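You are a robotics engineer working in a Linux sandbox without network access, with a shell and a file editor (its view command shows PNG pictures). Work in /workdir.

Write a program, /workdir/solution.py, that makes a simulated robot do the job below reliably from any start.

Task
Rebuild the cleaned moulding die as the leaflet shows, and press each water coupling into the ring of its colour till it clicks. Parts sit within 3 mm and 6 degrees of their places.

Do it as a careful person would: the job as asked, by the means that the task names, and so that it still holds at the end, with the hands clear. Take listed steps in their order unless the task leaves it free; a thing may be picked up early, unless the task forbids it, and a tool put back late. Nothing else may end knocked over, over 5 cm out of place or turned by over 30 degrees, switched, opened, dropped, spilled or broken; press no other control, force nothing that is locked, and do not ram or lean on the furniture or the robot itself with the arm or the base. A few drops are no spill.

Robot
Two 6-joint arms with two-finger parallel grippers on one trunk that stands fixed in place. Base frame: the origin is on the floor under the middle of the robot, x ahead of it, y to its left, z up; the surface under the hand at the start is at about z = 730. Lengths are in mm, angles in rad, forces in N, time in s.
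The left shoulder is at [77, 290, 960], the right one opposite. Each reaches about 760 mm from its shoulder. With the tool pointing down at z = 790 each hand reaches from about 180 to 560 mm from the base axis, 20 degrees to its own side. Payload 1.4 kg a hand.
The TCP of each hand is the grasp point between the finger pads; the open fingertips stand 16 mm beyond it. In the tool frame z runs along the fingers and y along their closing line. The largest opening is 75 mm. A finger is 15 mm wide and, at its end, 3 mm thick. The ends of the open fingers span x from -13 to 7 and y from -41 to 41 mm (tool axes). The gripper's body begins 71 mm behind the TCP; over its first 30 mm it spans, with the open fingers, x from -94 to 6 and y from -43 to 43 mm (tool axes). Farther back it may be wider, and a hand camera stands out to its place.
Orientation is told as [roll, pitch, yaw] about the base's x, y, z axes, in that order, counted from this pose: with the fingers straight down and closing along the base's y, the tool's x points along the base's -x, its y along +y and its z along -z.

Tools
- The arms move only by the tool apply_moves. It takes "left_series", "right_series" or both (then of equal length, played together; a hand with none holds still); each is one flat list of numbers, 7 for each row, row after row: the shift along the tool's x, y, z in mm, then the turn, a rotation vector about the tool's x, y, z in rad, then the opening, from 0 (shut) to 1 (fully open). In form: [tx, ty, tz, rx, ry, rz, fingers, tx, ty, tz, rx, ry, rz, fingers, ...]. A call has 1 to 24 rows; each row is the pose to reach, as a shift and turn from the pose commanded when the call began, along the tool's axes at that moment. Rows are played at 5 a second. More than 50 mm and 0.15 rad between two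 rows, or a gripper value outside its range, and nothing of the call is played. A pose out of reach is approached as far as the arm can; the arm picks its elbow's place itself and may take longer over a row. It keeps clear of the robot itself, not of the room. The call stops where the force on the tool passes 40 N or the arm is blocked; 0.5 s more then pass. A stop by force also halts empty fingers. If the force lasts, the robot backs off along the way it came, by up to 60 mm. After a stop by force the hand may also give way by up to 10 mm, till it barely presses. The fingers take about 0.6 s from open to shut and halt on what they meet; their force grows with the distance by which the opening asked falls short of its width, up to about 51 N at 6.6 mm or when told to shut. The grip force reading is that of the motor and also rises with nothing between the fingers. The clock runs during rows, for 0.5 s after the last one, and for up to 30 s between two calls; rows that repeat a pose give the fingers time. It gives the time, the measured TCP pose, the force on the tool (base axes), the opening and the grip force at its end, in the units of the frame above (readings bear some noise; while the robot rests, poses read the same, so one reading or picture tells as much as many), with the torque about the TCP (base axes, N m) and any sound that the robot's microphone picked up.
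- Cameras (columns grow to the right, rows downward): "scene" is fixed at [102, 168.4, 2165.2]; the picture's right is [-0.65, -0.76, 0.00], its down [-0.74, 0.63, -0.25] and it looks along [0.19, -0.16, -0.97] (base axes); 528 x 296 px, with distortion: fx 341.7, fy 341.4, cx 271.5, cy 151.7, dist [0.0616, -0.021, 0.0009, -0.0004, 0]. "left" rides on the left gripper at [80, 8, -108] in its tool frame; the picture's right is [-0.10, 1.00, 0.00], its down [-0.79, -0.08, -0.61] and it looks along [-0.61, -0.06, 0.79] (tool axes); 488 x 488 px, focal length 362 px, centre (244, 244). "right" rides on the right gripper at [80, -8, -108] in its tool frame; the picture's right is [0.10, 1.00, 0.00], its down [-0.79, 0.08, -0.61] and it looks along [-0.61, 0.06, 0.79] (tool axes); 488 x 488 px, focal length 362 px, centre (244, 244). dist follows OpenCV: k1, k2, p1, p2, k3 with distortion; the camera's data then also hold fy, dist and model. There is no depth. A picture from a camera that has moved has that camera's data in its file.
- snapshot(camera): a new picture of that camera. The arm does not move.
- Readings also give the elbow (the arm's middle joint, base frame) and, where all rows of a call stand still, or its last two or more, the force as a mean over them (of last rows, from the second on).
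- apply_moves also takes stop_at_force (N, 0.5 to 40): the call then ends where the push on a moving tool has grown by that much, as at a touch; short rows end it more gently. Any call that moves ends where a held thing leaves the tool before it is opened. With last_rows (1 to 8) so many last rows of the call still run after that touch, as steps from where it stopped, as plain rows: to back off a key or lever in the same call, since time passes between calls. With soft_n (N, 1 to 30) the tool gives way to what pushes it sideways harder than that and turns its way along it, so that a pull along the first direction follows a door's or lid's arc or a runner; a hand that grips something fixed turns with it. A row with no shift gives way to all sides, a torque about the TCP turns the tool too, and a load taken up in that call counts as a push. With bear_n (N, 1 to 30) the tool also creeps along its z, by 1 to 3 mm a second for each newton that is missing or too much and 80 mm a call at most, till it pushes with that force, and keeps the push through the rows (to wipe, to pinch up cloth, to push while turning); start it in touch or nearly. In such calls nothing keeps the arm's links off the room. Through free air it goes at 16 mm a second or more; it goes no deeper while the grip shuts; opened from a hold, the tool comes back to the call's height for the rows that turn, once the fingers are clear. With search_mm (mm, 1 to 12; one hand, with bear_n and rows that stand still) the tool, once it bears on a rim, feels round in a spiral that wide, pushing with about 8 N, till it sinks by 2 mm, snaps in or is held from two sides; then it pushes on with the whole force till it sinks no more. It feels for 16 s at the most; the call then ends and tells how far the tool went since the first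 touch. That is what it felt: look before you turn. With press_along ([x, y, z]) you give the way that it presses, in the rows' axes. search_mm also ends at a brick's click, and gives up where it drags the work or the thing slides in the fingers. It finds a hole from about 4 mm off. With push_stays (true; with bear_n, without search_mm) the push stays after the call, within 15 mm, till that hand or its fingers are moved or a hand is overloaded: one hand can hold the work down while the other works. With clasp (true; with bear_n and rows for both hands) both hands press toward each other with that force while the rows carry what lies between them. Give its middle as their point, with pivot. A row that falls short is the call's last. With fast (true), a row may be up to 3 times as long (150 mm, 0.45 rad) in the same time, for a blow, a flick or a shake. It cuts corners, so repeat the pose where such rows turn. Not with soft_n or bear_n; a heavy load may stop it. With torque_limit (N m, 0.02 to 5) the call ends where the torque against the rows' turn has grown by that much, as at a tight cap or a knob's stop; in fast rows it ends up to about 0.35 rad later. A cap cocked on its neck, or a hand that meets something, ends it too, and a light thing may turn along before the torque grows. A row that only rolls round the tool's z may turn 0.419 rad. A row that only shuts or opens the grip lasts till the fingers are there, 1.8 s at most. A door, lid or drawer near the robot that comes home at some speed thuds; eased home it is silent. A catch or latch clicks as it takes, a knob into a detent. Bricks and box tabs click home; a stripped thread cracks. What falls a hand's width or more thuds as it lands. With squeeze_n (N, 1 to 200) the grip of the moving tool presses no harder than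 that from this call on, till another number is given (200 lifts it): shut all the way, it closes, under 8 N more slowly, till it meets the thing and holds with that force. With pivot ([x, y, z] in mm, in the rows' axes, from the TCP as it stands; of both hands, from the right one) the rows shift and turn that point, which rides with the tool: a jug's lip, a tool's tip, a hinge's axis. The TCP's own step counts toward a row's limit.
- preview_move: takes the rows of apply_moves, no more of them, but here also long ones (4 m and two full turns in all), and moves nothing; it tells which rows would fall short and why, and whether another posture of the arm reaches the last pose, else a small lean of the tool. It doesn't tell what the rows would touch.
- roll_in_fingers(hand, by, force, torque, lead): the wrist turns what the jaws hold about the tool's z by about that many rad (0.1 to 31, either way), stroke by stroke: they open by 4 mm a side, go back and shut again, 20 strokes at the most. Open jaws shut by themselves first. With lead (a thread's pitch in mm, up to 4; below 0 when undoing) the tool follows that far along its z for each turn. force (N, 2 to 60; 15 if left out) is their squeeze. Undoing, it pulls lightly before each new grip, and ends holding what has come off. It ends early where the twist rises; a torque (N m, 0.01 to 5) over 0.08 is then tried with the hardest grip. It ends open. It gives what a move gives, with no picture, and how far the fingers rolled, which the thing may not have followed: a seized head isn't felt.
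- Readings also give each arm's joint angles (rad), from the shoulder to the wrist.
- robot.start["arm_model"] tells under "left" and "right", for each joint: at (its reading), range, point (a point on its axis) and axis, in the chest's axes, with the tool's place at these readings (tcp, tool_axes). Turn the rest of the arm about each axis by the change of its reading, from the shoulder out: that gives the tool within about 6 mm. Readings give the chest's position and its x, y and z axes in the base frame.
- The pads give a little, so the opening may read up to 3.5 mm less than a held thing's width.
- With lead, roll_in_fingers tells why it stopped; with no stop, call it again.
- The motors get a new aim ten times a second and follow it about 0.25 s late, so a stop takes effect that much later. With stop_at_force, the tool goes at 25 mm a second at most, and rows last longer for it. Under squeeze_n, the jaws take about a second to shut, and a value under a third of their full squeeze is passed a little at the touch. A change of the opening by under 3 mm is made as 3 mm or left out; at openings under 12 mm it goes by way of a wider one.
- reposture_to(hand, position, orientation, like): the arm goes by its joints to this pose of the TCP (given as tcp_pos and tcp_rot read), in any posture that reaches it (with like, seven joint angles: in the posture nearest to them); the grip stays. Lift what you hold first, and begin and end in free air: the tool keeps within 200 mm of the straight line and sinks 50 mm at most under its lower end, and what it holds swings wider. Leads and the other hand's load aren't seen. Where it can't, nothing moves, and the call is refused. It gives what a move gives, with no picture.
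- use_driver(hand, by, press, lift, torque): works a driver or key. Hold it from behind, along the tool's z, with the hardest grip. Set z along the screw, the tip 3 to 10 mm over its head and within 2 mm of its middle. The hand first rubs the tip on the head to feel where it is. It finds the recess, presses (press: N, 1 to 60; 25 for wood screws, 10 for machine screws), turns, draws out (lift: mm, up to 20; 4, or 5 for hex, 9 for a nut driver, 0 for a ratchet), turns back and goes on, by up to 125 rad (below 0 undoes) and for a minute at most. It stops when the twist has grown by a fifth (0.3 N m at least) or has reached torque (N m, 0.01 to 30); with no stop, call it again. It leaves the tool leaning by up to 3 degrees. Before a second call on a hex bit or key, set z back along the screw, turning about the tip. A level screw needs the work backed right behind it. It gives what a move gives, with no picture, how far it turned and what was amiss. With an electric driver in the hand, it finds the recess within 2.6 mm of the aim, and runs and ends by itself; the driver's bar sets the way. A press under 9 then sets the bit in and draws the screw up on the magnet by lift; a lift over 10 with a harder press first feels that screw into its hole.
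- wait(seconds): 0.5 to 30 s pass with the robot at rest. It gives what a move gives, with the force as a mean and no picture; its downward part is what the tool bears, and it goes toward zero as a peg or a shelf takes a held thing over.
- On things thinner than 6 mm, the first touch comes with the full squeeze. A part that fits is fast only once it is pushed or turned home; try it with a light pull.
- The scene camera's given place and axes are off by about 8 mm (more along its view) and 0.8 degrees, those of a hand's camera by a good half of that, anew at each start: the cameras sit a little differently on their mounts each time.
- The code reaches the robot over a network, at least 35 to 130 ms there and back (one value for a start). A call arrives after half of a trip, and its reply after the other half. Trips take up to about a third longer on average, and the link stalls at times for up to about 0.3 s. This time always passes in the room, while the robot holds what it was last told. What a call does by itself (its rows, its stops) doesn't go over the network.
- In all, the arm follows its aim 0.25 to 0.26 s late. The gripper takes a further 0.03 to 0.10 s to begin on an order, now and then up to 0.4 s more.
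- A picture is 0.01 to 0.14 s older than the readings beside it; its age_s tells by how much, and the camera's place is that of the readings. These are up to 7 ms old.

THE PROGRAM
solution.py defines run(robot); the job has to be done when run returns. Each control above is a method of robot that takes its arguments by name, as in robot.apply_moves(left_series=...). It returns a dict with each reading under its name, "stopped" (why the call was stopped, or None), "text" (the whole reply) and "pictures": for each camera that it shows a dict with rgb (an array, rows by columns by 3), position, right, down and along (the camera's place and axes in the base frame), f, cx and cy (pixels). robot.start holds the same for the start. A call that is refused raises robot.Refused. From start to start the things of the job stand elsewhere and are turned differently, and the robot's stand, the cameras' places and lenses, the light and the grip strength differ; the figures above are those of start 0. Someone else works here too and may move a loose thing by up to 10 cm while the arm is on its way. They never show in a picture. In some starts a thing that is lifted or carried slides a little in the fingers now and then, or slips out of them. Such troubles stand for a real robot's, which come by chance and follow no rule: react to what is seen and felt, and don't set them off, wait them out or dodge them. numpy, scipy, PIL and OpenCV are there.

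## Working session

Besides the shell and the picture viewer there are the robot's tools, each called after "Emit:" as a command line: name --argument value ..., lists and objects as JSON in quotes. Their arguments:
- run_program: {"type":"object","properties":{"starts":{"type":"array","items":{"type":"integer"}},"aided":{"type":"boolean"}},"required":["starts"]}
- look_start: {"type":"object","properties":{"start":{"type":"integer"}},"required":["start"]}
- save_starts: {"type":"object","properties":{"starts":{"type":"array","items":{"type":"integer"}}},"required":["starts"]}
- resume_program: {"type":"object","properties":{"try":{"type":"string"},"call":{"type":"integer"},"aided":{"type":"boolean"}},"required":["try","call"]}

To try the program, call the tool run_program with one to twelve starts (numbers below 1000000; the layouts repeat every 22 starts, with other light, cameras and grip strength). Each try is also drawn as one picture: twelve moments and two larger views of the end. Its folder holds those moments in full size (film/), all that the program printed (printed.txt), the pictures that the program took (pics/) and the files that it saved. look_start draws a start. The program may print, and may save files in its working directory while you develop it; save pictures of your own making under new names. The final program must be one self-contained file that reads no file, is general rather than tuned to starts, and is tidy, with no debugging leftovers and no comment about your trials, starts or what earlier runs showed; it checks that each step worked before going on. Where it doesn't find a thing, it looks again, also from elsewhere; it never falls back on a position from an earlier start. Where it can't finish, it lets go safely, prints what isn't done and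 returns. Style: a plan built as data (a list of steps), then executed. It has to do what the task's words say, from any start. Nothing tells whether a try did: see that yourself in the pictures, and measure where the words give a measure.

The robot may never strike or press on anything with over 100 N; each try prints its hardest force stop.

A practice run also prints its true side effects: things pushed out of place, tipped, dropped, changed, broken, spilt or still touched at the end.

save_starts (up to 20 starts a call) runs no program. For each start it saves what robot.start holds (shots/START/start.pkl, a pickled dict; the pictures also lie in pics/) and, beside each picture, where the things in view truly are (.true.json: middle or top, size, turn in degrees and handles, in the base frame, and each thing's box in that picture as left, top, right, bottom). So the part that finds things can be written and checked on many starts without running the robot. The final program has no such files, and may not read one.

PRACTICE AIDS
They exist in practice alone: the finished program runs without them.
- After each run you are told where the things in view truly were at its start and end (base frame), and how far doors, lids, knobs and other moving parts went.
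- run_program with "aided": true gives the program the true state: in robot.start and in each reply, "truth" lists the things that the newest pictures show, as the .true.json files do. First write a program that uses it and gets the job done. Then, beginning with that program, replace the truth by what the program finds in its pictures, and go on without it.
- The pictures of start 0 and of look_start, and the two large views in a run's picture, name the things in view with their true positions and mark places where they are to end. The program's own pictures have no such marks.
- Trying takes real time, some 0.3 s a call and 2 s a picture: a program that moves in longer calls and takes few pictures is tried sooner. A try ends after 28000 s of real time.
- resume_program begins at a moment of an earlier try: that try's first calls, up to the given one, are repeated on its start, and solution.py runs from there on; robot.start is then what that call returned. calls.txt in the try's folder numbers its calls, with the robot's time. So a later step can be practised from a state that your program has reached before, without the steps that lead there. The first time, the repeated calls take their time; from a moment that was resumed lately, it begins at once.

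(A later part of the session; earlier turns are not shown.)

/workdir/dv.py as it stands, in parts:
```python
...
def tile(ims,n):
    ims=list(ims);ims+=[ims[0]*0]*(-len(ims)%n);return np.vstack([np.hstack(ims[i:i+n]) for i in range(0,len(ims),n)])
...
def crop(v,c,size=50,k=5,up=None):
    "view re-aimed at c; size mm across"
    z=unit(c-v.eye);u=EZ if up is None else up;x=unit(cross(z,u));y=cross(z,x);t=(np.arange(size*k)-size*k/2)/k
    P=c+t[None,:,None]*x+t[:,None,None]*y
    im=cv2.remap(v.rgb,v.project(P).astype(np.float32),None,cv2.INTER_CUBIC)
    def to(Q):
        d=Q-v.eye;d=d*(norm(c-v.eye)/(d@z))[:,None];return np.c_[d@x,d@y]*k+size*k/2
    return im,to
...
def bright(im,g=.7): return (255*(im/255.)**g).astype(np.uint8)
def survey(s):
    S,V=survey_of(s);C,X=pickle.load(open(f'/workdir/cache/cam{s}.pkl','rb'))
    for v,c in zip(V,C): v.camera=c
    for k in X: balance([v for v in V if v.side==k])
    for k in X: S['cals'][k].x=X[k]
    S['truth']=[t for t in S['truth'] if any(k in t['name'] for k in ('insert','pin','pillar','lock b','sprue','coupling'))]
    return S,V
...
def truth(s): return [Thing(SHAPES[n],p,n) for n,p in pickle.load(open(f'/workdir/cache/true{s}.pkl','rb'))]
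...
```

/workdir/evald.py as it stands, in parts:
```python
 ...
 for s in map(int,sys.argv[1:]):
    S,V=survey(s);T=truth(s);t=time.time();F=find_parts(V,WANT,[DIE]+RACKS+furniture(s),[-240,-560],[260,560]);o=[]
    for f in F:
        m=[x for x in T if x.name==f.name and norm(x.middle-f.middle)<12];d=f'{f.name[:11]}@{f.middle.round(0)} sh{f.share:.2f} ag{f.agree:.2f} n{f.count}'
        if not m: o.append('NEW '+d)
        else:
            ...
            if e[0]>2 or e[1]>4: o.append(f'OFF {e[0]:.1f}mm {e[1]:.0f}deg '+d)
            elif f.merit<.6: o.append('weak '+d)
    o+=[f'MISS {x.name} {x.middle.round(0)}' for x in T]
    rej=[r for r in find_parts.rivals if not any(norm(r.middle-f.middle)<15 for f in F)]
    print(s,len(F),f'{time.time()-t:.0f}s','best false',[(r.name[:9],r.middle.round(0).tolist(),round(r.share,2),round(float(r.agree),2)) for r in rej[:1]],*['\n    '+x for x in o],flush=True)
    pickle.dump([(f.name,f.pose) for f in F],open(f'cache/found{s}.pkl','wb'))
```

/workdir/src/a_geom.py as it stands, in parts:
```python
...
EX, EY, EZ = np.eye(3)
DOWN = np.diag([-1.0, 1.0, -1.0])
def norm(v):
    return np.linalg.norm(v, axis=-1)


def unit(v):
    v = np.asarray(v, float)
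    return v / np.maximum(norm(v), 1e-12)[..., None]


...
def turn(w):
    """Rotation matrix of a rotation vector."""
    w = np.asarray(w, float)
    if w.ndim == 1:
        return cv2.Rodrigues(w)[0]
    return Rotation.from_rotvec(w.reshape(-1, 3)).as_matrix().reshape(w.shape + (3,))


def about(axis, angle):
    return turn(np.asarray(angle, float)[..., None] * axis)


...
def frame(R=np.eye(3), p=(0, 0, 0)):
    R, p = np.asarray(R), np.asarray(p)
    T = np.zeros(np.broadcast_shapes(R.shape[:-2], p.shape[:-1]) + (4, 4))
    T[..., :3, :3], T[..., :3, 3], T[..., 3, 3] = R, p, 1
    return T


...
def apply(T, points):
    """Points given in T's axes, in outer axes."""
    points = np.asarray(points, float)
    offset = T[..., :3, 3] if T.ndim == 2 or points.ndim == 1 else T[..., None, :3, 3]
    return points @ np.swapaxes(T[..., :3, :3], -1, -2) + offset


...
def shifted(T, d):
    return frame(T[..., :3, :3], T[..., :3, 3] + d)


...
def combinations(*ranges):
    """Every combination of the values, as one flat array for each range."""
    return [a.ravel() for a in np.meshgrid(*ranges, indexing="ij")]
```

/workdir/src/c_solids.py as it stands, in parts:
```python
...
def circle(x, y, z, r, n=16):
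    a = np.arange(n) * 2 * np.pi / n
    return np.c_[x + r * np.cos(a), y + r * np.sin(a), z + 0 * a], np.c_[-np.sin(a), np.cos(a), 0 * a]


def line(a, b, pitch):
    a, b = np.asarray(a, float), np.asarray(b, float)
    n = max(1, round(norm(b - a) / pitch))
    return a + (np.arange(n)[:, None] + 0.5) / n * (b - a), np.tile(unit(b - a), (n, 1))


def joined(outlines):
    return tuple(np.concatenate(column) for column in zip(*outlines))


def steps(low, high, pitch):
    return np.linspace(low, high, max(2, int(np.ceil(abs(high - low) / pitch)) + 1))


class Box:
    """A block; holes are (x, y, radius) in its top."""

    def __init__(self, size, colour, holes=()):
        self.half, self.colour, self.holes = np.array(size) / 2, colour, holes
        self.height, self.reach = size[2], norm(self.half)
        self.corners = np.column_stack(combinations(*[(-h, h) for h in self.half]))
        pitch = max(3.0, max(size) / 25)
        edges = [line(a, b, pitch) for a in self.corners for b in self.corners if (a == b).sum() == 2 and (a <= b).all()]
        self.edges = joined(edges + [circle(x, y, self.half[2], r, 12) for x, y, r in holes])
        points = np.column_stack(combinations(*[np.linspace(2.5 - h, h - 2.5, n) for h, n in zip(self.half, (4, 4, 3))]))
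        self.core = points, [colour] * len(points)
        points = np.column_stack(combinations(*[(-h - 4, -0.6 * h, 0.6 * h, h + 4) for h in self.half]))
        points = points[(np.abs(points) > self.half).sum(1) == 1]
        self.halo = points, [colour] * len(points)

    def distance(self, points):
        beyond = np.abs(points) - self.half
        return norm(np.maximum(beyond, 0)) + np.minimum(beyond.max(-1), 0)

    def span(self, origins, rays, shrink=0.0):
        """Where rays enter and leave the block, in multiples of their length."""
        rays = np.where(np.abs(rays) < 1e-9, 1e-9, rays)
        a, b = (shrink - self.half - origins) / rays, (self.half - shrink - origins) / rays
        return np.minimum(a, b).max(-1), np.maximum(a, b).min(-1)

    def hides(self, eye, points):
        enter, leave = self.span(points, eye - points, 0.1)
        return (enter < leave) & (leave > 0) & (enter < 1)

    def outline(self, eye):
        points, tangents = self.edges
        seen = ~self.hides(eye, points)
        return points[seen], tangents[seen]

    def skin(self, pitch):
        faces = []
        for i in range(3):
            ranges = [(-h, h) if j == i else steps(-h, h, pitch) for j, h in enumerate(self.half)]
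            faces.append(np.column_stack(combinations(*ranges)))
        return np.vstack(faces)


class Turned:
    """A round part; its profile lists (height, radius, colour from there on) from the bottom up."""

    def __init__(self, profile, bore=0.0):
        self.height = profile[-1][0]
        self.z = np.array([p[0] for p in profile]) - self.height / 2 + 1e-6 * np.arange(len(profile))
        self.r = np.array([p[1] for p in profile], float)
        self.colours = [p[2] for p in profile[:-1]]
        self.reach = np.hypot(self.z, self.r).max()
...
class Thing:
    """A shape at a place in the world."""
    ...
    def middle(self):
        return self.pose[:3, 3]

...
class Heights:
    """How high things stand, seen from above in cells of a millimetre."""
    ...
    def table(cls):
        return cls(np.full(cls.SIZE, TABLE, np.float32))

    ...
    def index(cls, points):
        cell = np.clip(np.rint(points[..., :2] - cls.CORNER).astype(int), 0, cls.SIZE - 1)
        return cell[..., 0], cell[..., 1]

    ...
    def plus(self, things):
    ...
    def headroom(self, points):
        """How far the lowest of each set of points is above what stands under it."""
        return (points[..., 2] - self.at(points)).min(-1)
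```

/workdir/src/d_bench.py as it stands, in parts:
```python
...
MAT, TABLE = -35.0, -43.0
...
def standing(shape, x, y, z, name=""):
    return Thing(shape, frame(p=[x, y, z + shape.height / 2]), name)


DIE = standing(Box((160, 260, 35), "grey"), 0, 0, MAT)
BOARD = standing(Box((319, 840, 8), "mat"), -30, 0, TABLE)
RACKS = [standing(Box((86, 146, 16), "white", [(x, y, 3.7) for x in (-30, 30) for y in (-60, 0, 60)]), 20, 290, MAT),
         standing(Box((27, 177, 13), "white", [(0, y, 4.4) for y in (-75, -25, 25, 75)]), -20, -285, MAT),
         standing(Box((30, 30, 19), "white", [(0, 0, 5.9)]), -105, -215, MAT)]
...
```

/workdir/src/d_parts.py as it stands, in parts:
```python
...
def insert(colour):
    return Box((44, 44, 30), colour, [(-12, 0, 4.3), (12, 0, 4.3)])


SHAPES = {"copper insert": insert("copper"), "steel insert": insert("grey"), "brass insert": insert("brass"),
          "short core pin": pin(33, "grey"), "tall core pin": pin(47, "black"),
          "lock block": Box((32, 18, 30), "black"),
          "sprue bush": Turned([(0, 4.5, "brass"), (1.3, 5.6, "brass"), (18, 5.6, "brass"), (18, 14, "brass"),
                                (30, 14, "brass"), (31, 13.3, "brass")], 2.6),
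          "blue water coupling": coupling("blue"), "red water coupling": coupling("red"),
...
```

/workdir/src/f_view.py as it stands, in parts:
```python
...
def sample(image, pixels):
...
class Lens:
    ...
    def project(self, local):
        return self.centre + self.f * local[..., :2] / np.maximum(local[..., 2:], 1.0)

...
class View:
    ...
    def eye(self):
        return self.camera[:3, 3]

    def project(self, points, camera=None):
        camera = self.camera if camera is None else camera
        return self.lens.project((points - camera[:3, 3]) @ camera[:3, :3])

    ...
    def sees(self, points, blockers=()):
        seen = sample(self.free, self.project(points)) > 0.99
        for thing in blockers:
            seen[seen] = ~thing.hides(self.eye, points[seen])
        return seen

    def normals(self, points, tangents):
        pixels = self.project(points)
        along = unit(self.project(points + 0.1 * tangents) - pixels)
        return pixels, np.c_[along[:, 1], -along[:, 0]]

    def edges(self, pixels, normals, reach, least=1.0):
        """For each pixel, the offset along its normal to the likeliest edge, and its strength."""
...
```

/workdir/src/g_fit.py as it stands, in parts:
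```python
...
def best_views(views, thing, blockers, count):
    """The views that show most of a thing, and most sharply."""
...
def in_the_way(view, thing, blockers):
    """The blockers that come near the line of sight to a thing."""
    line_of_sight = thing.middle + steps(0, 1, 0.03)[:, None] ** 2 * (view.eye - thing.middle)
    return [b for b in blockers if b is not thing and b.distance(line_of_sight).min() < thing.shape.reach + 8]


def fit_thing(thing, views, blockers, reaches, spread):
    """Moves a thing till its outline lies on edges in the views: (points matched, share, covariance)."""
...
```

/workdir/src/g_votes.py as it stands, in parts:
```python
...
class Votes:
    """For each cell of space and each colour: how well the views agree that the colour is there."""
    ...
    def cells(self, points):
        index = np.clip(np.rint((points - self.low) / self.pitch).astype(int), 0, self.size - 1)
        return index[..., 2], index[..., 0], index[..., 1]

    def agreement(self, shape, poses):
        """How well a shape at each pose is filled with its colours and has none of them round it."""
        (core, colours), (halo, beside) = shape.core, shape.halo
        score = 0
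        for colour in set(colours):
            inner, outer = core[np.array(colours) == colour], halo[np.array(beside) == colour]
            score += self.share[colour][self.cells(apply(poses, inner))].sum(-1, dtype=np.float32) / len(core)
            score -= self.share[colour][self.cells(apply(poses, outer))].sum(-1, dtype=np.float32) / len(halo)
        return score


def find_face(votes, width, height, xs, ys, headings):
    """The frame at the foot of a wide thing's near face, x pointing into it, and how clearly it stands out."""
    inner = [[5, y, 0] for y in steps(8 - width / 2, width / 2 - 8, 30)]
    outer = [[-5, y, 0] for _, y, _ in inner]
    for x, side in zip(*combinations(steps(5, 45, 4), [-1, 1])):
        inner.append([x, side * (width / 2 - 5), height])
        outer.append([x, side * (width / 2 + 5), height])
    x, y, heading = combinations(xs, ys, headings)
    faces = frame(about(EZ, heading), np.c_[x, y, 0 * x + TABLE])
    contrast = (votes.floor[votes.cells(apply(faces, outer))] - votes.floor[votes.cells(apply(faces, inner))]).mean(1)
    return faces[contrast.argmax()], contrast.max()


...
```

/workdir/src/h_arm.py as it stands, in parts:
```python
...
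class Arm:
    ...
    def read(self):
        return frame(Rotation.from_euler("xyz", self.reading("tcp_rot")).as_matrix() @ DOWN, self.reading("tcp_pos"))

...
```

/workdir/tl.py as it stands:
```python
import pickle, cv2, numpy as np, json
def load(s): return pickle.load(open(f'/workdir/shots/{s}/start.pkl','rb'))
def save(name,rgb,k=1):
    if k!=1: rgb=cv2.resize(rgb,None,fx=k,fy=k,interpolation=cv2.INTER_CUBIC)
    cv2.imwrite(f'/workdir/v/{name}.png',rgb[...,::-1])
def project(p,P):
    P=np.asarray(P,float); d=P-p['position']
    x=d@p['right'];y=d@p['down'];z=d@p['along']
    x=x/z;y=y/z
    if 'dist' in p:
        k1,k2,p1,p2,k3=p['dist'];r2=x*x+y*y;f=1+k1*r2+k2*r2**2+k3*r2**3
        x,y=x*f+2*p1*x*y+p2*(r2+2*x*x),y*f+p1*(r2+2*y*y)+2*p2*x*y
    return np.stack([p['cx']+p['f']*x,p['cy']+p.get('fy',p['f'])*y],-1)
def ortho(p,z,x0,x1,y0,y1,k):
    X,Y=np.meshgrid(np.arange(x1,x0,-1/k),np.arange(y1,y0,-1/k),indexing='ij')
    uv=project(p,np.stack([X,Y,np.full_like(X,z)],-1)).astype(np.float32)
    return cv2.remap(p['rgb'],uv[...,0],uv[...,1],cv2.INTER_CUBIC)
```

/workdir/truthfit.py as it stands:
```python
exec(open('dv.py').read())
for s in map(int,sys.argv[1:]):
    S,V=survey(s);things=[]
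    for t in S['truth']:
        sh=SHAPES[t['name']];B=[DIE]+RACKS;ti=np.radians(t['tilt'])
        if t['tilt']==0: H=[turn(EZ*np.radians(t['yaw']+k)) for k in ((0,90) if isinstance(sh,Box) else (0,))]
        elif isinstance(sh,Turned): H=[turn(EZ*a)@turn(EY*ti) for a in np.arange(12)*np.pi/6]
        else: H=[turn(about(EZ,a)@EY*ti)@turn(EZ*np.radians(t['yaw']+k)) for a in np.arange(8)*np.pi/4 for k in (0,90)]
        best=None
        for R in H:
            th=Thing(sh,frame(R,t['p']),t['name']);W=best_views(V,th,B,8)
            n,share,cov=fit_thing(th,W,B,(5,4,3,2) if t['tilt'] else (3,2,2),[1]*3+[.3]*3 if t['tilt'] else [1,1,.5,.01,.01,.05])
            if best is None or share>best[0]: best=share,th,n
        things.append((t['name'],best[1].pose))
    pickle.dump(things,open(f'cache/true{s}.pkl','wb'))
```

```bash
cd /workdir; python3 - <<'E'
s=open('/workdir/src/c_solids.py').read()
a=s.index('class Box:');b=s.index('class Turned:')
s=s[:a]+'''class Box:
    """A block; holes are (x, y, radius) in its top, and its lower edges may be chamfered."""

    def __init__(self, size, colour, holes=(), chamfer=0.0):
        self.half, self.holes = np.array(size) / 2, holes
        self.height, self.reach = size[2], norm(self.half)
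        x, y, z = self.half
        levels = [(0, z), (0, chamfer - z)] + [(chamfer, -z)] * (chamfer > 0)
        rims = np.array([[[a * (x - inset), b * (y - inset), level] for a, b in ((1, 1), (1, -1), (-1, -1), (-1, 1))]
                         for inset, level in levels])
        pairs = [(rim[i - 1], rim[i]) for rim in rims for i in range(4)] + list(zip(rims[0], rims[1]))
        pitch = max(3.0, max(size) / 25)
        self.edges = joined([line(a, b, pitch) for a, b in pairs] + [circle(a, b, z, r, 12) for a, b, r in holes])
        self.corners = rims.reshape(-1, 3)
        sides = [EX, EY, -EX, -EY]
        self.normals = unit(sides + [EZ, -EZ] + [side - EZ for side in sides] * (chamfer > 0))
        self.offsets = (self.corners @ self.normals.T).max(0)
        points = np.column_stack(combinations(*[np.linspace(2.5 - h, h - 2.5, n) for h, n in zip(self.half, (4, 4, 3))]))
        self.core = points, [colour] * len(points)
        points = np.column_stack(combinations(*[(-h - 4, -0.6 * h, 0.6 * h, h + 4) for h in self.half]))
        points = points[(np.abs(points) > self.half).sum(1) == 1]
        self.halo = points, [colour] * len(points)

    def distance(self, points):
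        beyond = np.abs(points) - self.half
        return norm(np.maximum(beyond, 0)) + np.minimum(beyond.max(-1), 0)

    def span(self, origins, rays, shrink=0.0):
        """Where rays enter and leave the block, in multiples of their length."""
        closing = rays @ self.normals.T
        closing = np.where(np.abs(closing) < 1e-9, 1e-9, closing)
        meeting = (self.offsets - shrink - origins @ self.normals.T) / closing
        return np.where(closing < 0, meeting, -np.inf).max(-1), np.where(closing > 0, meeting, np.inf).min(-1)

    def hides(self, eye, points):
        enter, leave = self.span(points, eye - points, 0.1)
        return (enter < leave) & (leave > 0) & (enter < 1)

    def outline(self, eye):
        points, tangents = self.edges
        seen = ~self.hides(eye, points)
        return points[seen], tangents[seen]

    def skin(self, pitch):
        faces = []
        for i in range(3):
            ranges = [(-h, h) if j == i else steps(-h, h, pitch) for j, h in enumerate(self.half)]
            faces.append(np.column_stack(combinations(*ranges)))
        return np.vstack(faces)


'''+s[b:]
open('/workdir/src/c_solids.py','w').write(s)
s=open('/workdir/src/d_parts.py').read()
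s=s.replace("[(-12, 0, 4.3), (12, 0, 4.3)])","[(-12, 0, 4.1), (12, 0, 4.1)], 1.8)").replace('Box((32, 18, 30), "black")','Box((31.5, 17.5, 29.8), "black", (), 1.9)')
open('/workdir/src/d_parts.py','w').write(s)
s=open('/workdir/src/d_bench.py').read()
s=s.replace('RACKS = [standing','STICKER = standing(Box((16, 114, 0.2), "white"), -178, 0, MAT)\nRACKS = [standing')
open('/workdir/src/d_bench.py','w').write(s)
E
cat > src/g_wsearch.py <<'E'


def attitudes(shape):
    """Groups of ways in which a shape may rest on the bench, the likeliest first."""
    if isinstance(shape, Turned):
        headings = about(EZ, np.arange(20) * np.pi / 10)
        tilted = [np.concatenate([headings @ about(EY, tilt) for tilt in tilts])
                  for tilts in ([np.pi / 2], [0.3], [1.3, 1.9], [0.7, 1.0])]
        return [np.eye(3)[None], *tilted, DOWN[None]]
    headings = about(EZ, np.arange(16) * np.pi / 16)
    tilted = [R @ headings for R in turn(np.array([EX, EY, -EX, -EY]) * 0.33)]
    return [headings, *tilted, headings @ turn(EX * np.pi / 2), headings @ turn(EY * np.pi / 2)]


def twins(shape, pose):
    """Poses that fill much the same space, so that only edges tell them from this one."""
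    turns = [np.eye(3)]
    if isinstance(shape, Box) and shape.holes:
        turns += [turn(EZ * np.pi / 2)]
    if abs(pose[2, 2]) < 0.5:
        turns += [R @ DOWN for R in turns]
    return [pose @ frame(R) for R in turns]


def racked(shape):
    """Poses in the holes of the racks that take this shape."""
    return [frame(p=[*(rack.middle[:2] + (x, y)), MAT + 1 + shape.height / 2]) for rack in RACKS
            for x, y, r in rack.shape.holes if isinstance(shape, Turned) and 0 <= r - shape.r[1] < 0.5]


def guesses(votes, shape, rotations, ground, count):
    """Resting poses, well apart, at which a shape agrees best with the colours seen."""
    colour = max(set(shape.core[1]) - {"brass"} or {"brass"})
    thick = cv2.blur(votes.share[colour].max(0).astype(np.float32), (2 * int(shape.half.min() / 4) + 1,) * 2)
    spots = np.argwhere(thick > 0.25)
    spots = spots[np.argsort(-thick[tuple(spots.T)])[:5000]] * votes.pitch + votes.low[:2]
    spots = np.c_[spots, np.zeros(len(spots))]
    skin = shape.skin(max(4.0, shape.reach / 3))
    batches = []
    for R in rotations:
        points = skin @ R.T
        under = points[points[:, 2] < points[:, 2].min() + 25]
        resting = frame(R, spots - ground.headroom(spots[:, None] + under)[:, None] * EZ)
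        scores = votes.agreement(shape, resting)
        best = np.argsort(-scores)[:300]
        batches.append((resting[best], scores[best]))
    poses, scores = joined(batches)
    chosen = []
    while len(chosen) < count and len(scores) and scores.max() > 0.06:
        chosen.append(poses[scores.argmax()])
        apart = norm(poses[:, :2, 3] - chosen[-1][:2, 3]) > 0.6 * shape.reach
        poses, scores = poses[apart], scores[apart]
    return chosen


def overlaps(thing, others):
    def inside(a, b):
        return (b.distance(apply(a.pose, a.shape.core[0])) < -0.5).mean() > 0.1

    return any(inside(thing, other) or inside(other, thing) for other in others
               if norm(other.middle - thing.middle) < other.shape.reach + thing.shape.reach)


def find_parts(views, wanted, fixed, low, high):
    """Looks in a region for parts, given by name and number: those found, the surest first."""
    plain = RACKS + [STICKER]
    votes = Votes(views, [*low, TABLE + 1], [*high, 42], 2.0, plain, [t for t in fixed if t not in plain])
    ground, solid = Heights.table().plus([BOARD] + fixed), [t for t in fixed if t not in plain]
    rivals, found = [], []

    def judge(name, pose, in_rack):
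        part = Thing(SHAPES[name], pose, name)
        close = best_views(views, part, fixed + sure, 7)
        part.count, part.share, _ = fit_thing(part, close, fixed + sure, (7, 5, 3, 2), [4, 4, 3, 0.15, 0.15, 0.2])
        afloat = part.pose[2, 3] - pose[2, 3] if in_rack else ground.headroom(apply(part.pose, part.shape.skin(3.0)))
        part.agree = votes.agreement(part.shape, part.pose)
        part.merit = (part.share * part.count / (part.count + 25) + 0.4 * min(part.agree, 0.4)
                      + 0.03 * part.pose[2, 2] - 0.02 * np.clip(abs(afloat) - 2, 0, 6))
        return part

    for rank in range(7):
        for name, count in wanted.items():
            shape, sure = SHAPES[name], [part for part in found if part.merit > 0.64]
            lacking = count - sum(part.name == name for part in sure)
            if not lacking or rank >= len(attitudes(shape)):
                continue
            poses = [(pose, False) for pose in guesses(votes, shape, attitudes(shape)[rank], ground, count + 4)]
            poses = [(pose, False) for pose, _ in poses if not overlaps(Thing(shape, pose), sure)][:lacking + 2]
            poses += [(pose, True) for pose in racked(shape) if rank == 0 and votes.agreement(shape, pose) > 0.04]
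            rivals += [judge(name, twin, in_rack) for pose, in_rack in poses for twin in twins(shape, pose)]
            found = []
            for part in sorted(rivals, key=lambda part: -part.merit):
                if sum(f.name == part.name for f in found) < wanted[part.name] and not overlaps(part, found + solid):
                    found.append(part)
    find_parts.rivals = sorted(rivals, key=lambda part: -part.merit)
    return found
E
sed -i 's/sh{f.share:.2f}/m{f.merit:.2f} sh{f.share:.2f}/; s/round(r.share,2)/round(float(r.merit),2)/; s/f.merit<.6/f.merit<.58/; s/\[-240,-560\],\[260,560\]/[-226,-540],[250,540]/' evald.py
(ulimit -v 2500000; export OMP_NUM_THREADS=1; timeout 550 python3 truthfit.py 0 1 2 3 4 5 6 7 8 9 & timeout 550 python3 truthfit.py 10 11 12 13 14 15 16 17 18 19; wait; timeout 500 python3 evald.py 0 1 2 3 & timeout 500 python3 evald.py 10 11 12 13; wait)
```

```text
0 20 15s best false [('red water', [126.0, -243.0, -29.0], 0.41, 0.3)] 
    OFF 6.2mm 14deg steel inser@[-42. 414. -15.] m0.51 sh0.39 ag0.30 n365 
    OFF 4.5mm 36deg brass inser@[111. 298. -17.] m0.32 sh0.23 ag0.28 n230
10 20 29s best false [('short cor', [89.0, -425.0, -21.0], 0.54, 0.31)] 
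    OFF 2.0mm 5deg guide pilla@[  93. -445.   -9.] m0.64 sh0.49 ag0.40 n456 
    OFF 1.2mm 14deg short core @[-211.  370.  -36.] m0.58 sh0.47 ag0.51 n206 
    weak tall core p@[115. 339. -11.] m0.55 sh0.40 ag0.65 n244 
    OFF 4.6mm 60deg brass inser@[ 41. 422. -20.] m0.32 sh0.21 ag0.26 n186
1 20 16s best false [('short cor', [18.0, -353.0, -22.0], 0.37, 0.2)] 
    OFF 0.8mm 10deg red water c@[  34. -168.  -27.] m0.68 sh0.54 ag0.50 n508 
    OFF 2.0mm 12deg copper inse@[110. 258. -19.] m0.45 sh0.35 ag0.29 n353
2 20 13s best false [('short cor', [96.0, -408.0, -23.0], 0.4, 0.28)] 
    NEW blue water @[ 127. -218.  -27.] m0.78 sh0.64 ag0.44 n557 
    NEW red water c@[  24. -413.  -27.] m0.74 sh0.61 ag0.50 n552 
    NEW red water c@[ 114. -140.  -27.] m0.72 sh0.59 ag0.40 n473 
    OFF 11.1mm 118deg brass inser@[108. 205. -13.] m0.46 sh0.37 ag0.29 n343
11 20 16s best false [('red water', [126.0, -270.0, -25.0], 0.38, 0.21)] 
    NEW blue water @[ 149. -310.  -35.] m0.70 sh0.58 ag0.37 n498 
    NEW brass inser@[ 87. 300.  -9.] m0.36 sh0.29 ag0.17 n281 
    MISS brass insert [101. 313. -20.]
12 19 17s best false [('blue wate', [67.0, -175.0, -28.0], 0.64, 0.35)] 
    NEW blue water @[ 128. -360.  -27.] m0.70 sh0.62 ag0.25 n558 
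    OFF 11.1mm 43deg copper inse@[102. 198. -13.] m0.31 sh0.20 ag0.30 n196 
    NEW brass inser@[ 30. 404. -12.] m0.28 sh0.22 ag0.15 n188 
    MISS brass insert [ 27. 414. -20.] 
    MISS blue water coupling [  67. -175.  -28.] 
    MISS red water coupling [ 127. -360.  -27.]
3 20 33s best false [('tall core', [173.0, 295.0, -37.0], 0.45, 0.38)] 
    OFF 0.6mm 89deg lock block@[  13. -328.  -21.] m0.64 sh0.56 ag0.31 n346 
    OFF 3.9mm 8deg short core @[-33. 427. -22.] m0.43 sh0.34 ag0.36 n175 
    OFF 10.4mm 92deg brass inser@[ 19. 423. -12.] m0.39 sh0.32 ag0.22 n334
13 20 20s best false [('short cor', [-82.0, 388.0, -18.0], 0.36, 0.26)] 
    OFF 0.1mm 90deg copper inse@[104. 244. -20.] m0.80 sh0.66 ag0.32 n628 
    OFF 2.4mm 177deg thick guide@[  22. -310.    1.] m0.38 sh0.33 ag0.27 n372 
    OFF 11.4mm 93deg steel inser@[-92. 370. -12.] m0.30 sh0.21 ag0.28 n201 
    OFF 8.6mm 84deg brass inser@[ 19. 419. -16.] m0.30 sh0.20 ag0.24 n184
```

```bash
cd /workdir; cat >> src/g_fit.py <<'E'


def scan(thing, views, blockers, turns, shifts):
    """Of a thing's pose turned and shifted in these ways, the one whose outline lies best on edges."""
    scores = np.zeros((len(turns), len(shifts)))
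    poses = frame(turns @ thing.pose[:3, :3], thing.middle)
    for view in views:
        others, weight = in_the_way(view, thing, blockers), 200 / norm(view.eye - thing.middle)
        moves = view.project(thing.middle + shifts) - view.project(thing.middle)
        for pose, score in zip(poses, scores):
            points, tangents = (column[::2] for column in Thing(thing.shape, pose).outline(view.eye))
            seen = view.sees(points, others)
            if seen.sum() > 5:
                pixels, normals = view.normals(points[seen], tangents[seen])
                sides = [sample(view.tones, moves[:, None] + pixels + k * normals) for k in (-1.7, 1.7)]
                score += weight * (np.sqrt(np.minimum(norm(sides[0] - sides[1]), 20)) - 1.5).sum(1)
    i, j = np.unravel_index(scores.argmax(), scores.shape)
    return shifted(poses[i], shifts[j])
E
python3 - <<'E'
s=open('/workdir/src/g_wsearch.py').read()
a=s.index('    def judge(');b=s.index('            found = []\n')
s=s[:a]+'''    def judge(name, pose, in_rack):
        part = Thing(SHAPES[name], pose, name)
        close = best_views(views, part, fixed + sure, 7)
        part.count, part.share, _ = fit_thing(part, close, fixed + sure, (6, 4, 3, 2), [4, 4, 3, 0.15, 0.15, 0.2])
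        afloat = part.pose[2, 3] - pose[2, 3] if in_rack else ground.headroom(apply(part.pose, part.shape.skin(3.0)))
        part.agree = votes.agreement(part.shape, part.pose)
        part.merit = (part.share * part.count / (part.count + 25) + 0.5 * min(part.agree, 0.45) - 0.02
                      + 0.03 * part.pose[2, 2] - 0.02 * np.clip(abs(afloat) - 2, 0, 6))
        return part

    def weigh(name, pose):
        part = Thing(SHAPES[name], pose)
        tried = [judge(name, twin, False) for twin in twins(part.shape, pose)]
        if max(t.merit for t in tried) < SURE:
            axis = pose[:3, np.abs(pose[2, :3]).argmax()] if isinstance(part.shape, Box) else EZ
            angles = steps(-1.5, 1.5, 0.14) if isinstance(part.shape, Box) else steps(-0.3, 0.3, 0.15) * (pose[2, 2] < 1)
            span = steps(-1, 1, 5 / part.shape.reach) * part.shape.reach * 0.42
            pose = scan(part, best_views(views, part, fixed + sure, 5), fixed + sure, about(axis, np.unique(angles)),
                        np.column_stack(combinations(span, span, [0])))
            tried += [judge(name, twin, False) for twin in twins(part.shape, pose)]
        return tried

    for rank in range(7):
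        for name, count in wanted.items():
            shape, sure = SHAPES[name], [part for part in found if part.merit > SURE]
            lacking = count - sum(part.name == name for part in sure)
            if not lacking or rank >= len(attitudes(shape)):
                continue
            poses = guesses(votes, shape, attitudes(shape)[rank], ground, count + 4, votes_least(votes, shape))
            for pose in [pose for pose in poses if not overlaps(Thing(shape, pose), sure)][:lacking + 2]:
                rivals += weigh(name, pose)
            if rank == 0:
                rivals += [judge(name, pose, True) for pose in racked(shape) if votes.agreement(shape, pose) > 0.04]
'''.replace(", votes_least(votes, shape)","")+s[b:]
s=s.replace('def attitudes(shape):','SURE = 0.66\n\n\ndef attitudes(shape):')
open('/workdir/src/g_wsearch.py','w').write(s)
E
cat >> evald.py <<'E'
E
(ulimit -v 2500000; export OMP_NUM_THREADS=1; timeout 560 python3 evald.py 0 1 2 3 4 5 6 7 8 9 >o1 2>&1 & timeout 560 python3 evald.py 10 11 12 13 14 15 16 17 18 19 >o2 2>&1; wait; cat o1 o2)
```

```text
0 20 10s best false [('short cor', [120.0, -398.0, -20.0], 0.44, 0.23)]
1 20 10s best false [('short cor', [17.0, -350.0, -19.0], 0.4, 0.19)] 
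    OFF 0.8mm 10deg red water c@[  34. -168.  -27.] m0.73 sh0.55 ag0.49 n512
2 20 13s best false [('short cor', [92.0, -404.0, -20.0], 0.46, 0.22)] 
    NEW blue water @[ 126. -218.  -27.] m0.83 sh0.67 ag0.43 n576 
    NEW red water c@[  24. -413.  -27.] m0.79 sh0.61 ag0.49 n557 
    NEW red water c@[ 114. -140.  -27.] m0.73 sh0.59 ag0.40 n470
3 20 30s best false [('short cor', [156.0, -5.0, -33.0], 0.49, 0.32)] 
    OFF 2.5mm 9deg short core @[-33. 427. -24.] m0.52 sh0.38 ag0.36 n190
4 20 21s best false [('short cor', [65.0, -404.0, -20.0], 0.46, 0.2)] 
    OFF 1.2mm 178deg blue water @[  71. -234.  -15.] m0.59 sh0.62 ag0.36 n399 
    OFF 0.6mm 179deg thick guide@[  27. -303.    1.] m0.46 sh0.41 ag0.25 n468
5 20 9s best false [('short cor', [5.0, -427.0, -27.0], 0.4, 0.26)] 
    NEW red water c@[ 127. -413.  -27.] m0.88 sh0.70 ag0.51 n581 
    NEW red water c@[ 153. -282.  -35.] m0.81 sh0.63 ag0.52 n547 
    NEW blue water @[   9. -266.  -26.] m0.80 sh0.62 ag0.53 n574 
    NEW blue water @[140. -67. -33.] m0.75 sh0.58 ag0.45 n443
6 20 16s best false [('tall core', [175.0, 106.0, -36.0], 0.42, 0.32)] 
    NEW blue water @[ 149. -140.  -34.] m0.75 sh0.57 ag0.46 n528
7 20 10s best false [('short cor', [89.0, -383.0, -20.0], 0.43, 0.23)] 
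    OFF 1.4mm 14deg short core @[-118.  474.  -36.] m0.76 sh0.61 ag0.53 n296
8 20 18s best false [('short cor', [91.0, -407.0, -19.0], 0.51, 0.24)] 
    NEW red water c@[  23. -375.  -26.] m0.76 sh0.58 ag0.52 n552 
    NEW blue water @[  10. -164.  -27.] m0.76 sh0.61 ag0.38 n539 
    OFF 2.4mm 16deg thick guide@[  31. -283.    2.] m0.43 sh0.35 ag0.18 n382
9 20 14s best false [('short cor', [109.0, -414.0, -20.0], 0.46, 0.2)] 
    NEW blue water @[  11. -163.  -27.] m0.82 sh0.66 ag0.43 n564 
    NEW red water c@[  98. -344.  -27.] m0.80 sh0.63 ag0.43 n467 
    OFF 2.6mm 14deg thick guide@[  19. -245.    2.] m0.51 sh0.37 ag0.30 n384
10 20 22s best false [('short cor', [97.0, -429.0, -28.0], 0.46, 0.3)] 
    OFF 2.1mm 5deg guide pilla@[  93. -444.   -9.] m0.69 sh0.51 ag0.42 n473 
    OFF 1.5mm 14deg short core @[-211.  370.  -36.] m0.66 sh0.51 ag0.53 n221
11 20 10s best false [('steel ins', [-236.0, -540.0, 2.0], 0.4, 0.03)] 
    NEW blue water @[ 149. -310.  -35.] m0.71 sh0.58 ag0.37 n500
12 20 14s best false [('blue wate', [67.0, -175.0, -27.0], 0.69, 0.39)] 
    NEW blue water @[ 128. -360.  -27.] m0.70 sh0.62 ag0.25 n552 
    NEW red water c@[ 112. -353.  -18.] m0.22 sh0.21 ag0.06 n178 
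    MISS blue water coupling [  67. -175.  -28.] 
    MISS red water coupling [ 127. -360.  -27.]
13 20 15s best false [('short cor', [151.0, -286.0, -27.0], 0.46, 0.18)] 
    OFF 3.5mm 15deg thick guide@[  25. -310.    2.] m0.44 sh0.35 ag0.19 n388
14 20 10s best false [('short cor', [52.0, -411.0, -21.0], 0.39, 0.21)] 
    OFF 0.6mm 87deg lock block@[ 163. -255.  -28.] m0.83 sh0.66 ag0.39 n380
15 20 11s best false [('tall core', [109.0, 338.0, -32.0], 0.48, 0.35)]
16 20 9s best false [('red water', [58.0, -392.0, -11.0], 0.35, 0.17)] 
    OFF 1.4mm 179deg blue water @[112. -76. -27.] m0.71 sh0.67 ag0.24 n294
17 20 17s best false [('red water', [104.0, -129.0, -26.0], 0.45, 0.11)] 
    NEW blue water @[ 121. -266.  -27.] m0.81 sh0.64 ag0.43 n589 
    NEW red water c@[  42. -445.  -34.] m0.73 sh0.64 ag0.27 n510 
    NEW sprue bush@[  58. -308.    2.] m0.50 sh0.41 ag0.33 n350 
    MISS sprue bush [  58. -308.  -16.]
18 20 18s best false [('tall core', [16.0, -406.0, -11.0], 0.43, 0.28)] 
    NEW blue water @[ 158. -163.  -34.] m0.77 sh0.60 ag0.43 n583 
    OFF 2.7mm 15deg red water c@[  68. -235.  -13.] m0.50 sh0.41 ag0.33 n292 
    OFF 11.1mm 176deg short core @[ 37. 211.  -7.] m0.45 sh0.43 ag0.31 n255
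19 20 10s best false [('short cor', [126.0, -331.0, -18.0], 0.37, 0.27)] 
    NEW blue water @[ 100. -211.  -27.] m0.80 sh0.66 ag0.38 n510 
    NEW red water c@[  13. -341.  -26.] m0.78 sh0.60 ag0.49 n537 
    NEW red water c@[119. -14. -27.] m0.77 sh0.66 ag0.31 n580
```

```bash
cd /workdir; cat > t2.py <<'E'
exec(open('dv.py').read())
ims=[]
for s,p in ((4,(71,-234)),(18,(68,-235)),(18,(37,211)),(16,(112,-76)),(10,(139,-302)),(10,(93,-444)),(3,(29,-429))):
    S,V=survey(s);T=truth(s);t=min(T,key=lambda t:norm(t.middle[:2]-p));print(t.name,t.middle,t.pose[:3,2],[x['tilt'] for x in S['truth'] if norm(x['p']-t.middle)<5])
    for v in (best_views(V,t,[DIE]+RACKS+T,6)*6)[:6]:
        im,to=crop(v,t.middle,90,3);ims.append(bright(im,.7))
save('m',tile(ims,6))
E
(ulimit -v 2500000; timeout 550 python3 t2.py)
```

```text
blue water coupling [  70.677 -234.344  -16.409] [-0.    -0.001  1.   ] [0]
red water coupling [  68.565 -235.725  -15.759] [0.014 0.009 1.   ] [0]
short core pin [ 37.014 211.806 -18.04 ] [ 0.005 -0.106  0.994] [6]
blue water coupling [110.951 -76.471 -26.973] [0.865 0.502 0.029] [90]
red water coupling [ 139.179 -302.453  -30.376] [ 0.886  0.048 -0.461] [116]
guide pillar [  94.554 -445.92    -8.991] [ 0.012 -0.783  0.622] [51]
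lock block [  28.458 -428.91   -22.693] [-0.023 -0.388  0.921] [24]
```

View /workdir/v/m.png

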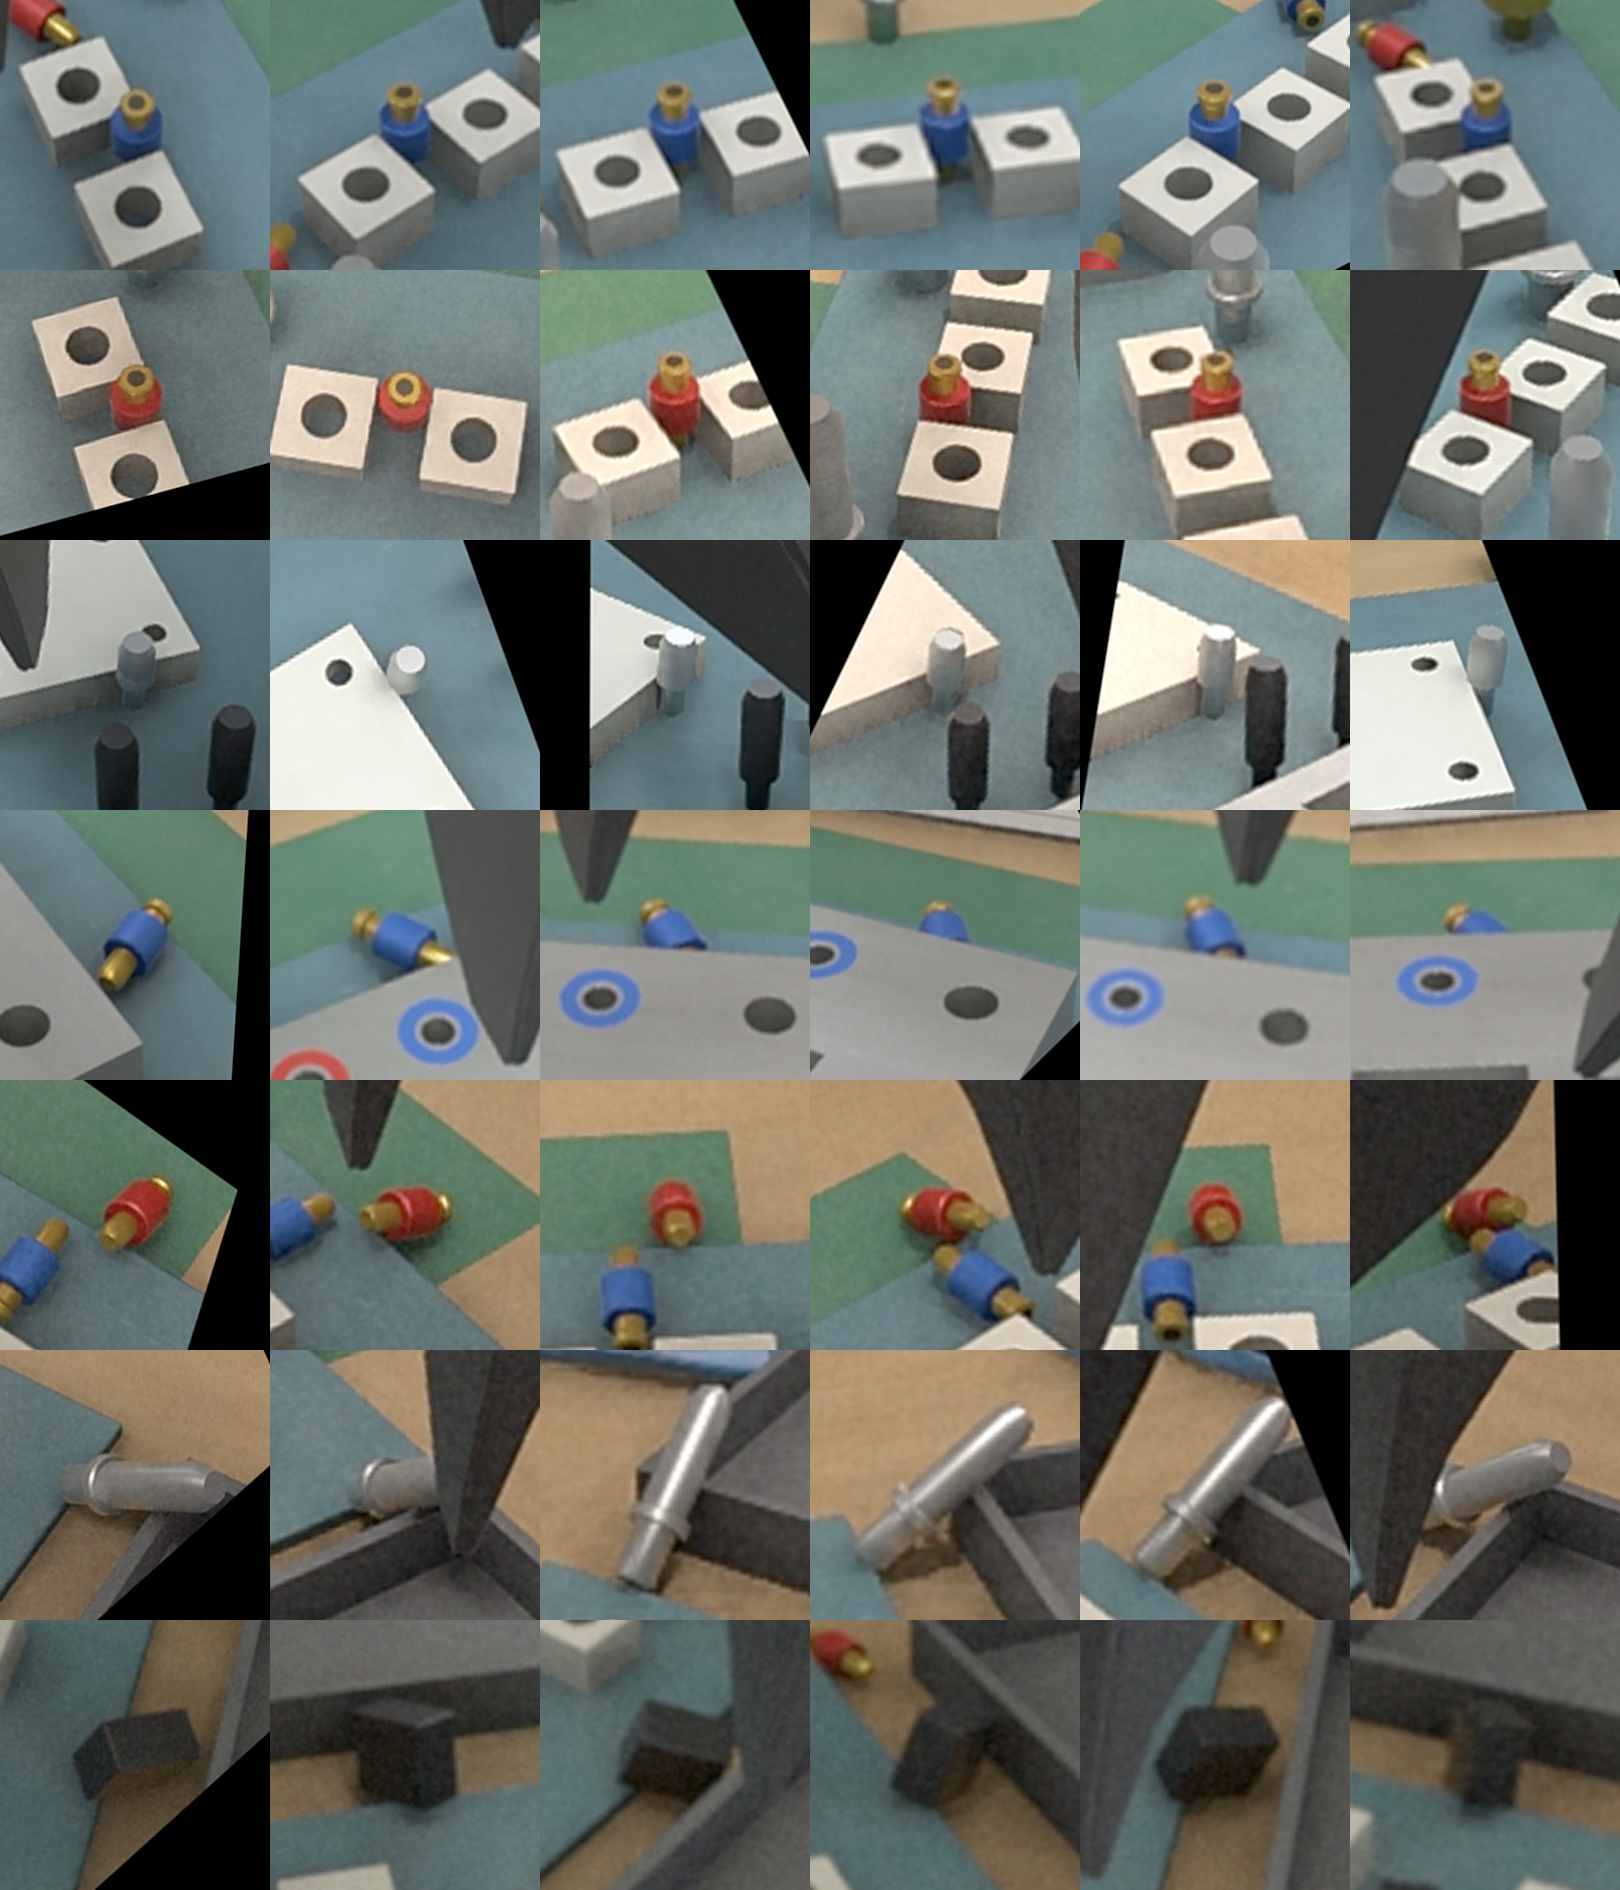

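```bash
cd /workdir; python3 - <<'E'
s=open('/workdir/src/g_wsearch.py').read()
a=s.index('def racked(');b=s.index('def guesses(')
s=s[:a]+'''def racked(shape):
    """Poses in those holes of the racks that take this shape."""
    if isinstance(shape, Box):
        return []
    stem = shape.z[shape.r.argmax()]
    return [frame(p=[*(rack.middle[:2] + (x, y)), max(MAT + rack.shape.height - stem, MAT + shape.height / 2)])
            for rack in RACKS for x, y, r in rack.shape.holes if r >= shape.r[1]]


'''+s[b:]
s=s.replace('''    ground, solid = Heights.table().plus([BOARD] + fixed), [t for t in fixed if t not in plain]
''','''    ground, solid = Heights.table().plus([BOARD] + fixed), [t for t in fixed if t not in plain]
    narrowed = Heights(cv2.erode(ground.cells, np.ones((5, 5), np.uint8)))
''')
s=s.replace("attitudes(shape)[rank], ground,","attitudes(shape)[rank], narrowed,")
s=s.replace('''(6, 4, 3, 2), [4, 4, 3, 0.15, 0.15, 0.2])
        afloat = part.pose[2, 3] - pose[2, 3] if in_rack else ground.headroom(apply(part.pose, part.shape.skin(3.0)))
''','''(6, 4, 3, 2), spread)
        skin = apply(part.pose, part.shape.skin(3.0))
        afloat = 0 if in_rack else max(ground.headroom(skin), -narrowed.headroom(skin), 0)
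''')
s=s.replace('''        close = best_views(views, part, fixed + sure, 7)
''','''        close = best_views(views, part, fixed + sure, 7)
        spread = [4, 4, 0.2, 0.003, 0.003, 0.2] if abs(pose[2, 2]) > 0.999 else [4, 4, 2, 0.1, 0.1, 0.2]
''')
s=s.replace("0.02 * np.clip(abs(afloat) - 2, 0, 6))","0.03 * np.clip(afloat - 1.5, 0, 5))")
open('/workdir/src/g_wsearch.py','w').write(s)
s=open('/workdir/src/g_votes.py').read()
a=s.index("        score = 0\n");b=s.index("def find_face")
s=s[:a]+'''        scores = []
        for colour in set(colours):
            inner, outer = (self.share[colour][self.cells(apply(poses, points[np.array(names) == colour]))]
                            for points, names in (shape.core, shape.halo))
            scores.append(inner.mean(-1, dtype=np.float32) - outer.mean(-1, dtype=np.float32))
        return (np.min(scores, 0) + np.mean(scores, 0)) / 2


'''+s[b:]
s=s.replace("        (core, colours), (halo, beside) = shape.core, shape.halo\n","").replace("for colour in set(colours):","for colour in set(shape.core[1]):")
open('/workdir/src/g_votes.py','w').write(s)
E
sed -i "s/if not m: o.append('NEW '+d)/if not m: o+=['NEW '+d]*int(f.merit<.66)/" evald.py
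(ulimit -v 2500000; export OMP_NUM_THREADS=1; timeout 560 python3 evald.py 0 1 2 3 4 5 6 7 8 9 >o1 2>&1 & timeout 560 python3 evald.py 10 11 12 13 14 15 16 17 18 19 >o2 2>&1; wait; cat o1 o2)
```

```text
0 20 10s best false [('brass ins', [93.0, 281.0, -20.0], 0.4, 0.16)]
1 20 15s best false [('short cor', [17.0, -350.0, -18.0], 0.39, 0.19)] 
    OFF 0.8mm 10deg red water c@[  34. -168.  -27.] m0.72 sh0.54 ag0.47 n509
2 20 13s best false [('short cor', [92.0, -404.0, -19.0], 0.4, 0.16)]
3 20 28s best false [('tall core', [173.0, 295.0, -37.0], 0.46, 0.38)] 
    weak red water c@[ -20. -210.  -14.] m0.56 sh0.40 ag0.37 n290
4 20 27s best false [('blue wate', [59.0, -231.0, -6.0], 0.4, 0.23)] 
    OFF 0.8mm 180deg blue water @[  71. -234.  -16.] m0.71 sh0.63 ag0.32 n406 
    OFF 0.4mm 179deg thick guide@[  27. -303.    1.] m0.46 sh0.40 ag0.27 n459
5 20 16s best false [('short cor', [177.0, -214.0, -27.0], 0.4, 0.26)] 
    OFF 4.0mm 10deg short core @[135. 421. -22.] m0.49 sh0.47 ag0.27 n238
6 20 18s best false [('tall core', [175.0, 106.0, -36.0], 0.41, 0.32)]
7 20 13s best false [('short cor', [88.0, -383.0, -19.0], 0.41, 0.24)] 
    OFF 1.4mm 14deg short core @[-118.  474.  -36.] m0.75 sh0.60 ag0.53 n291 
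    OFF 0.3mm 90deg copper inse@[  9. 426. -21.] m0.70 sh0.58 ag0.28 n529 
    OFF 1.6mm 173deg red water c@[ 151. -170.  -36.] m0.70 sh0.55 ag0.39 n445
8 20 25s best false [('short cor', [91.0, -409.0, -19.0], 0.44, 0.21)] 
    OFF 2.4mm 16deg thick guide@[  31. -283.    2.] m0.43 sh0.35 ag0.18 n375 
    NEW short core @[ 104. -418.  -18.] m0.30 sh0.28 ag0.09 n156 
    MISS short core pin [-104.  416.  -18.]
9 20 15s best false [('short cor', [108.0, -413.0, -19.0], 0.43, 0.28)] 
    OFF 2.4mm 13deg thick guide@[  19. -245.    2.] m0.51 sh0.39 ag0.27 n407
10 20 30s best false [('short cor', [93.0, -423.0, -28.0], 0.59, 0.27)] 
    OFF 2.2mm 6deg guide pilla@[  93. -444.   -9.] m0.67 sh0.48 ag0.43 n451 
    OFF 1.4mm 14deg short core @[-211.  370.  -36.] m0.65 sh0.50 ag0.53 n217
11 20 10s best false [('red water', [126.0, -270.0, -25.0], 0.34, 0.14)]
12 20 13s best false [('short cor', [142.0, -202.0, -26.0], 0.37, 0.27)] 
    OFF 1.0mm 5deg blue water @[  67. -175.  -27.] m0.67 sh0.53 ag0.36 n504
13 20 21s best false [('short cor', [151.0, -286.0, -26.0], 0.42, 0.19)] 
    OFF 3.5mm 15deg thick guide@[  25. -310.    2.] m0.44 sh0.36 ag0.19 n394
14 20 11s best false [('guide pil', [162.0, -53.0, -32.0], 0.43, 0.27)] 
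    OFF 0.8mm 88deg lock block@[ 163. -255.  -28.] m0.83 sh0.67 ag0.38 n383
15 20 13s best false [('tall core', [109.0, 338.0, -32.0], 0.44, 0.33)]
16 20 10s best false [('short cor', [102.0, -336.0, -18.0], 0.39, 0.24)] 
    OFF 1.4mm 179deg blue water @[112. -76. -27.] m0.69 sh0.67 ag0.19 n295
17 20 13s best false [('short cor', [166.0, 110.0, -36.0], 0.42, 0.31)]
18 20 14s best false [('short cor', [120.0, -429.0, -27.0], 0.4, 0.2)]
19 20 11s best false [('short cor', [126.0, -331.0, -19.0], 0.34, 0.29)]
```

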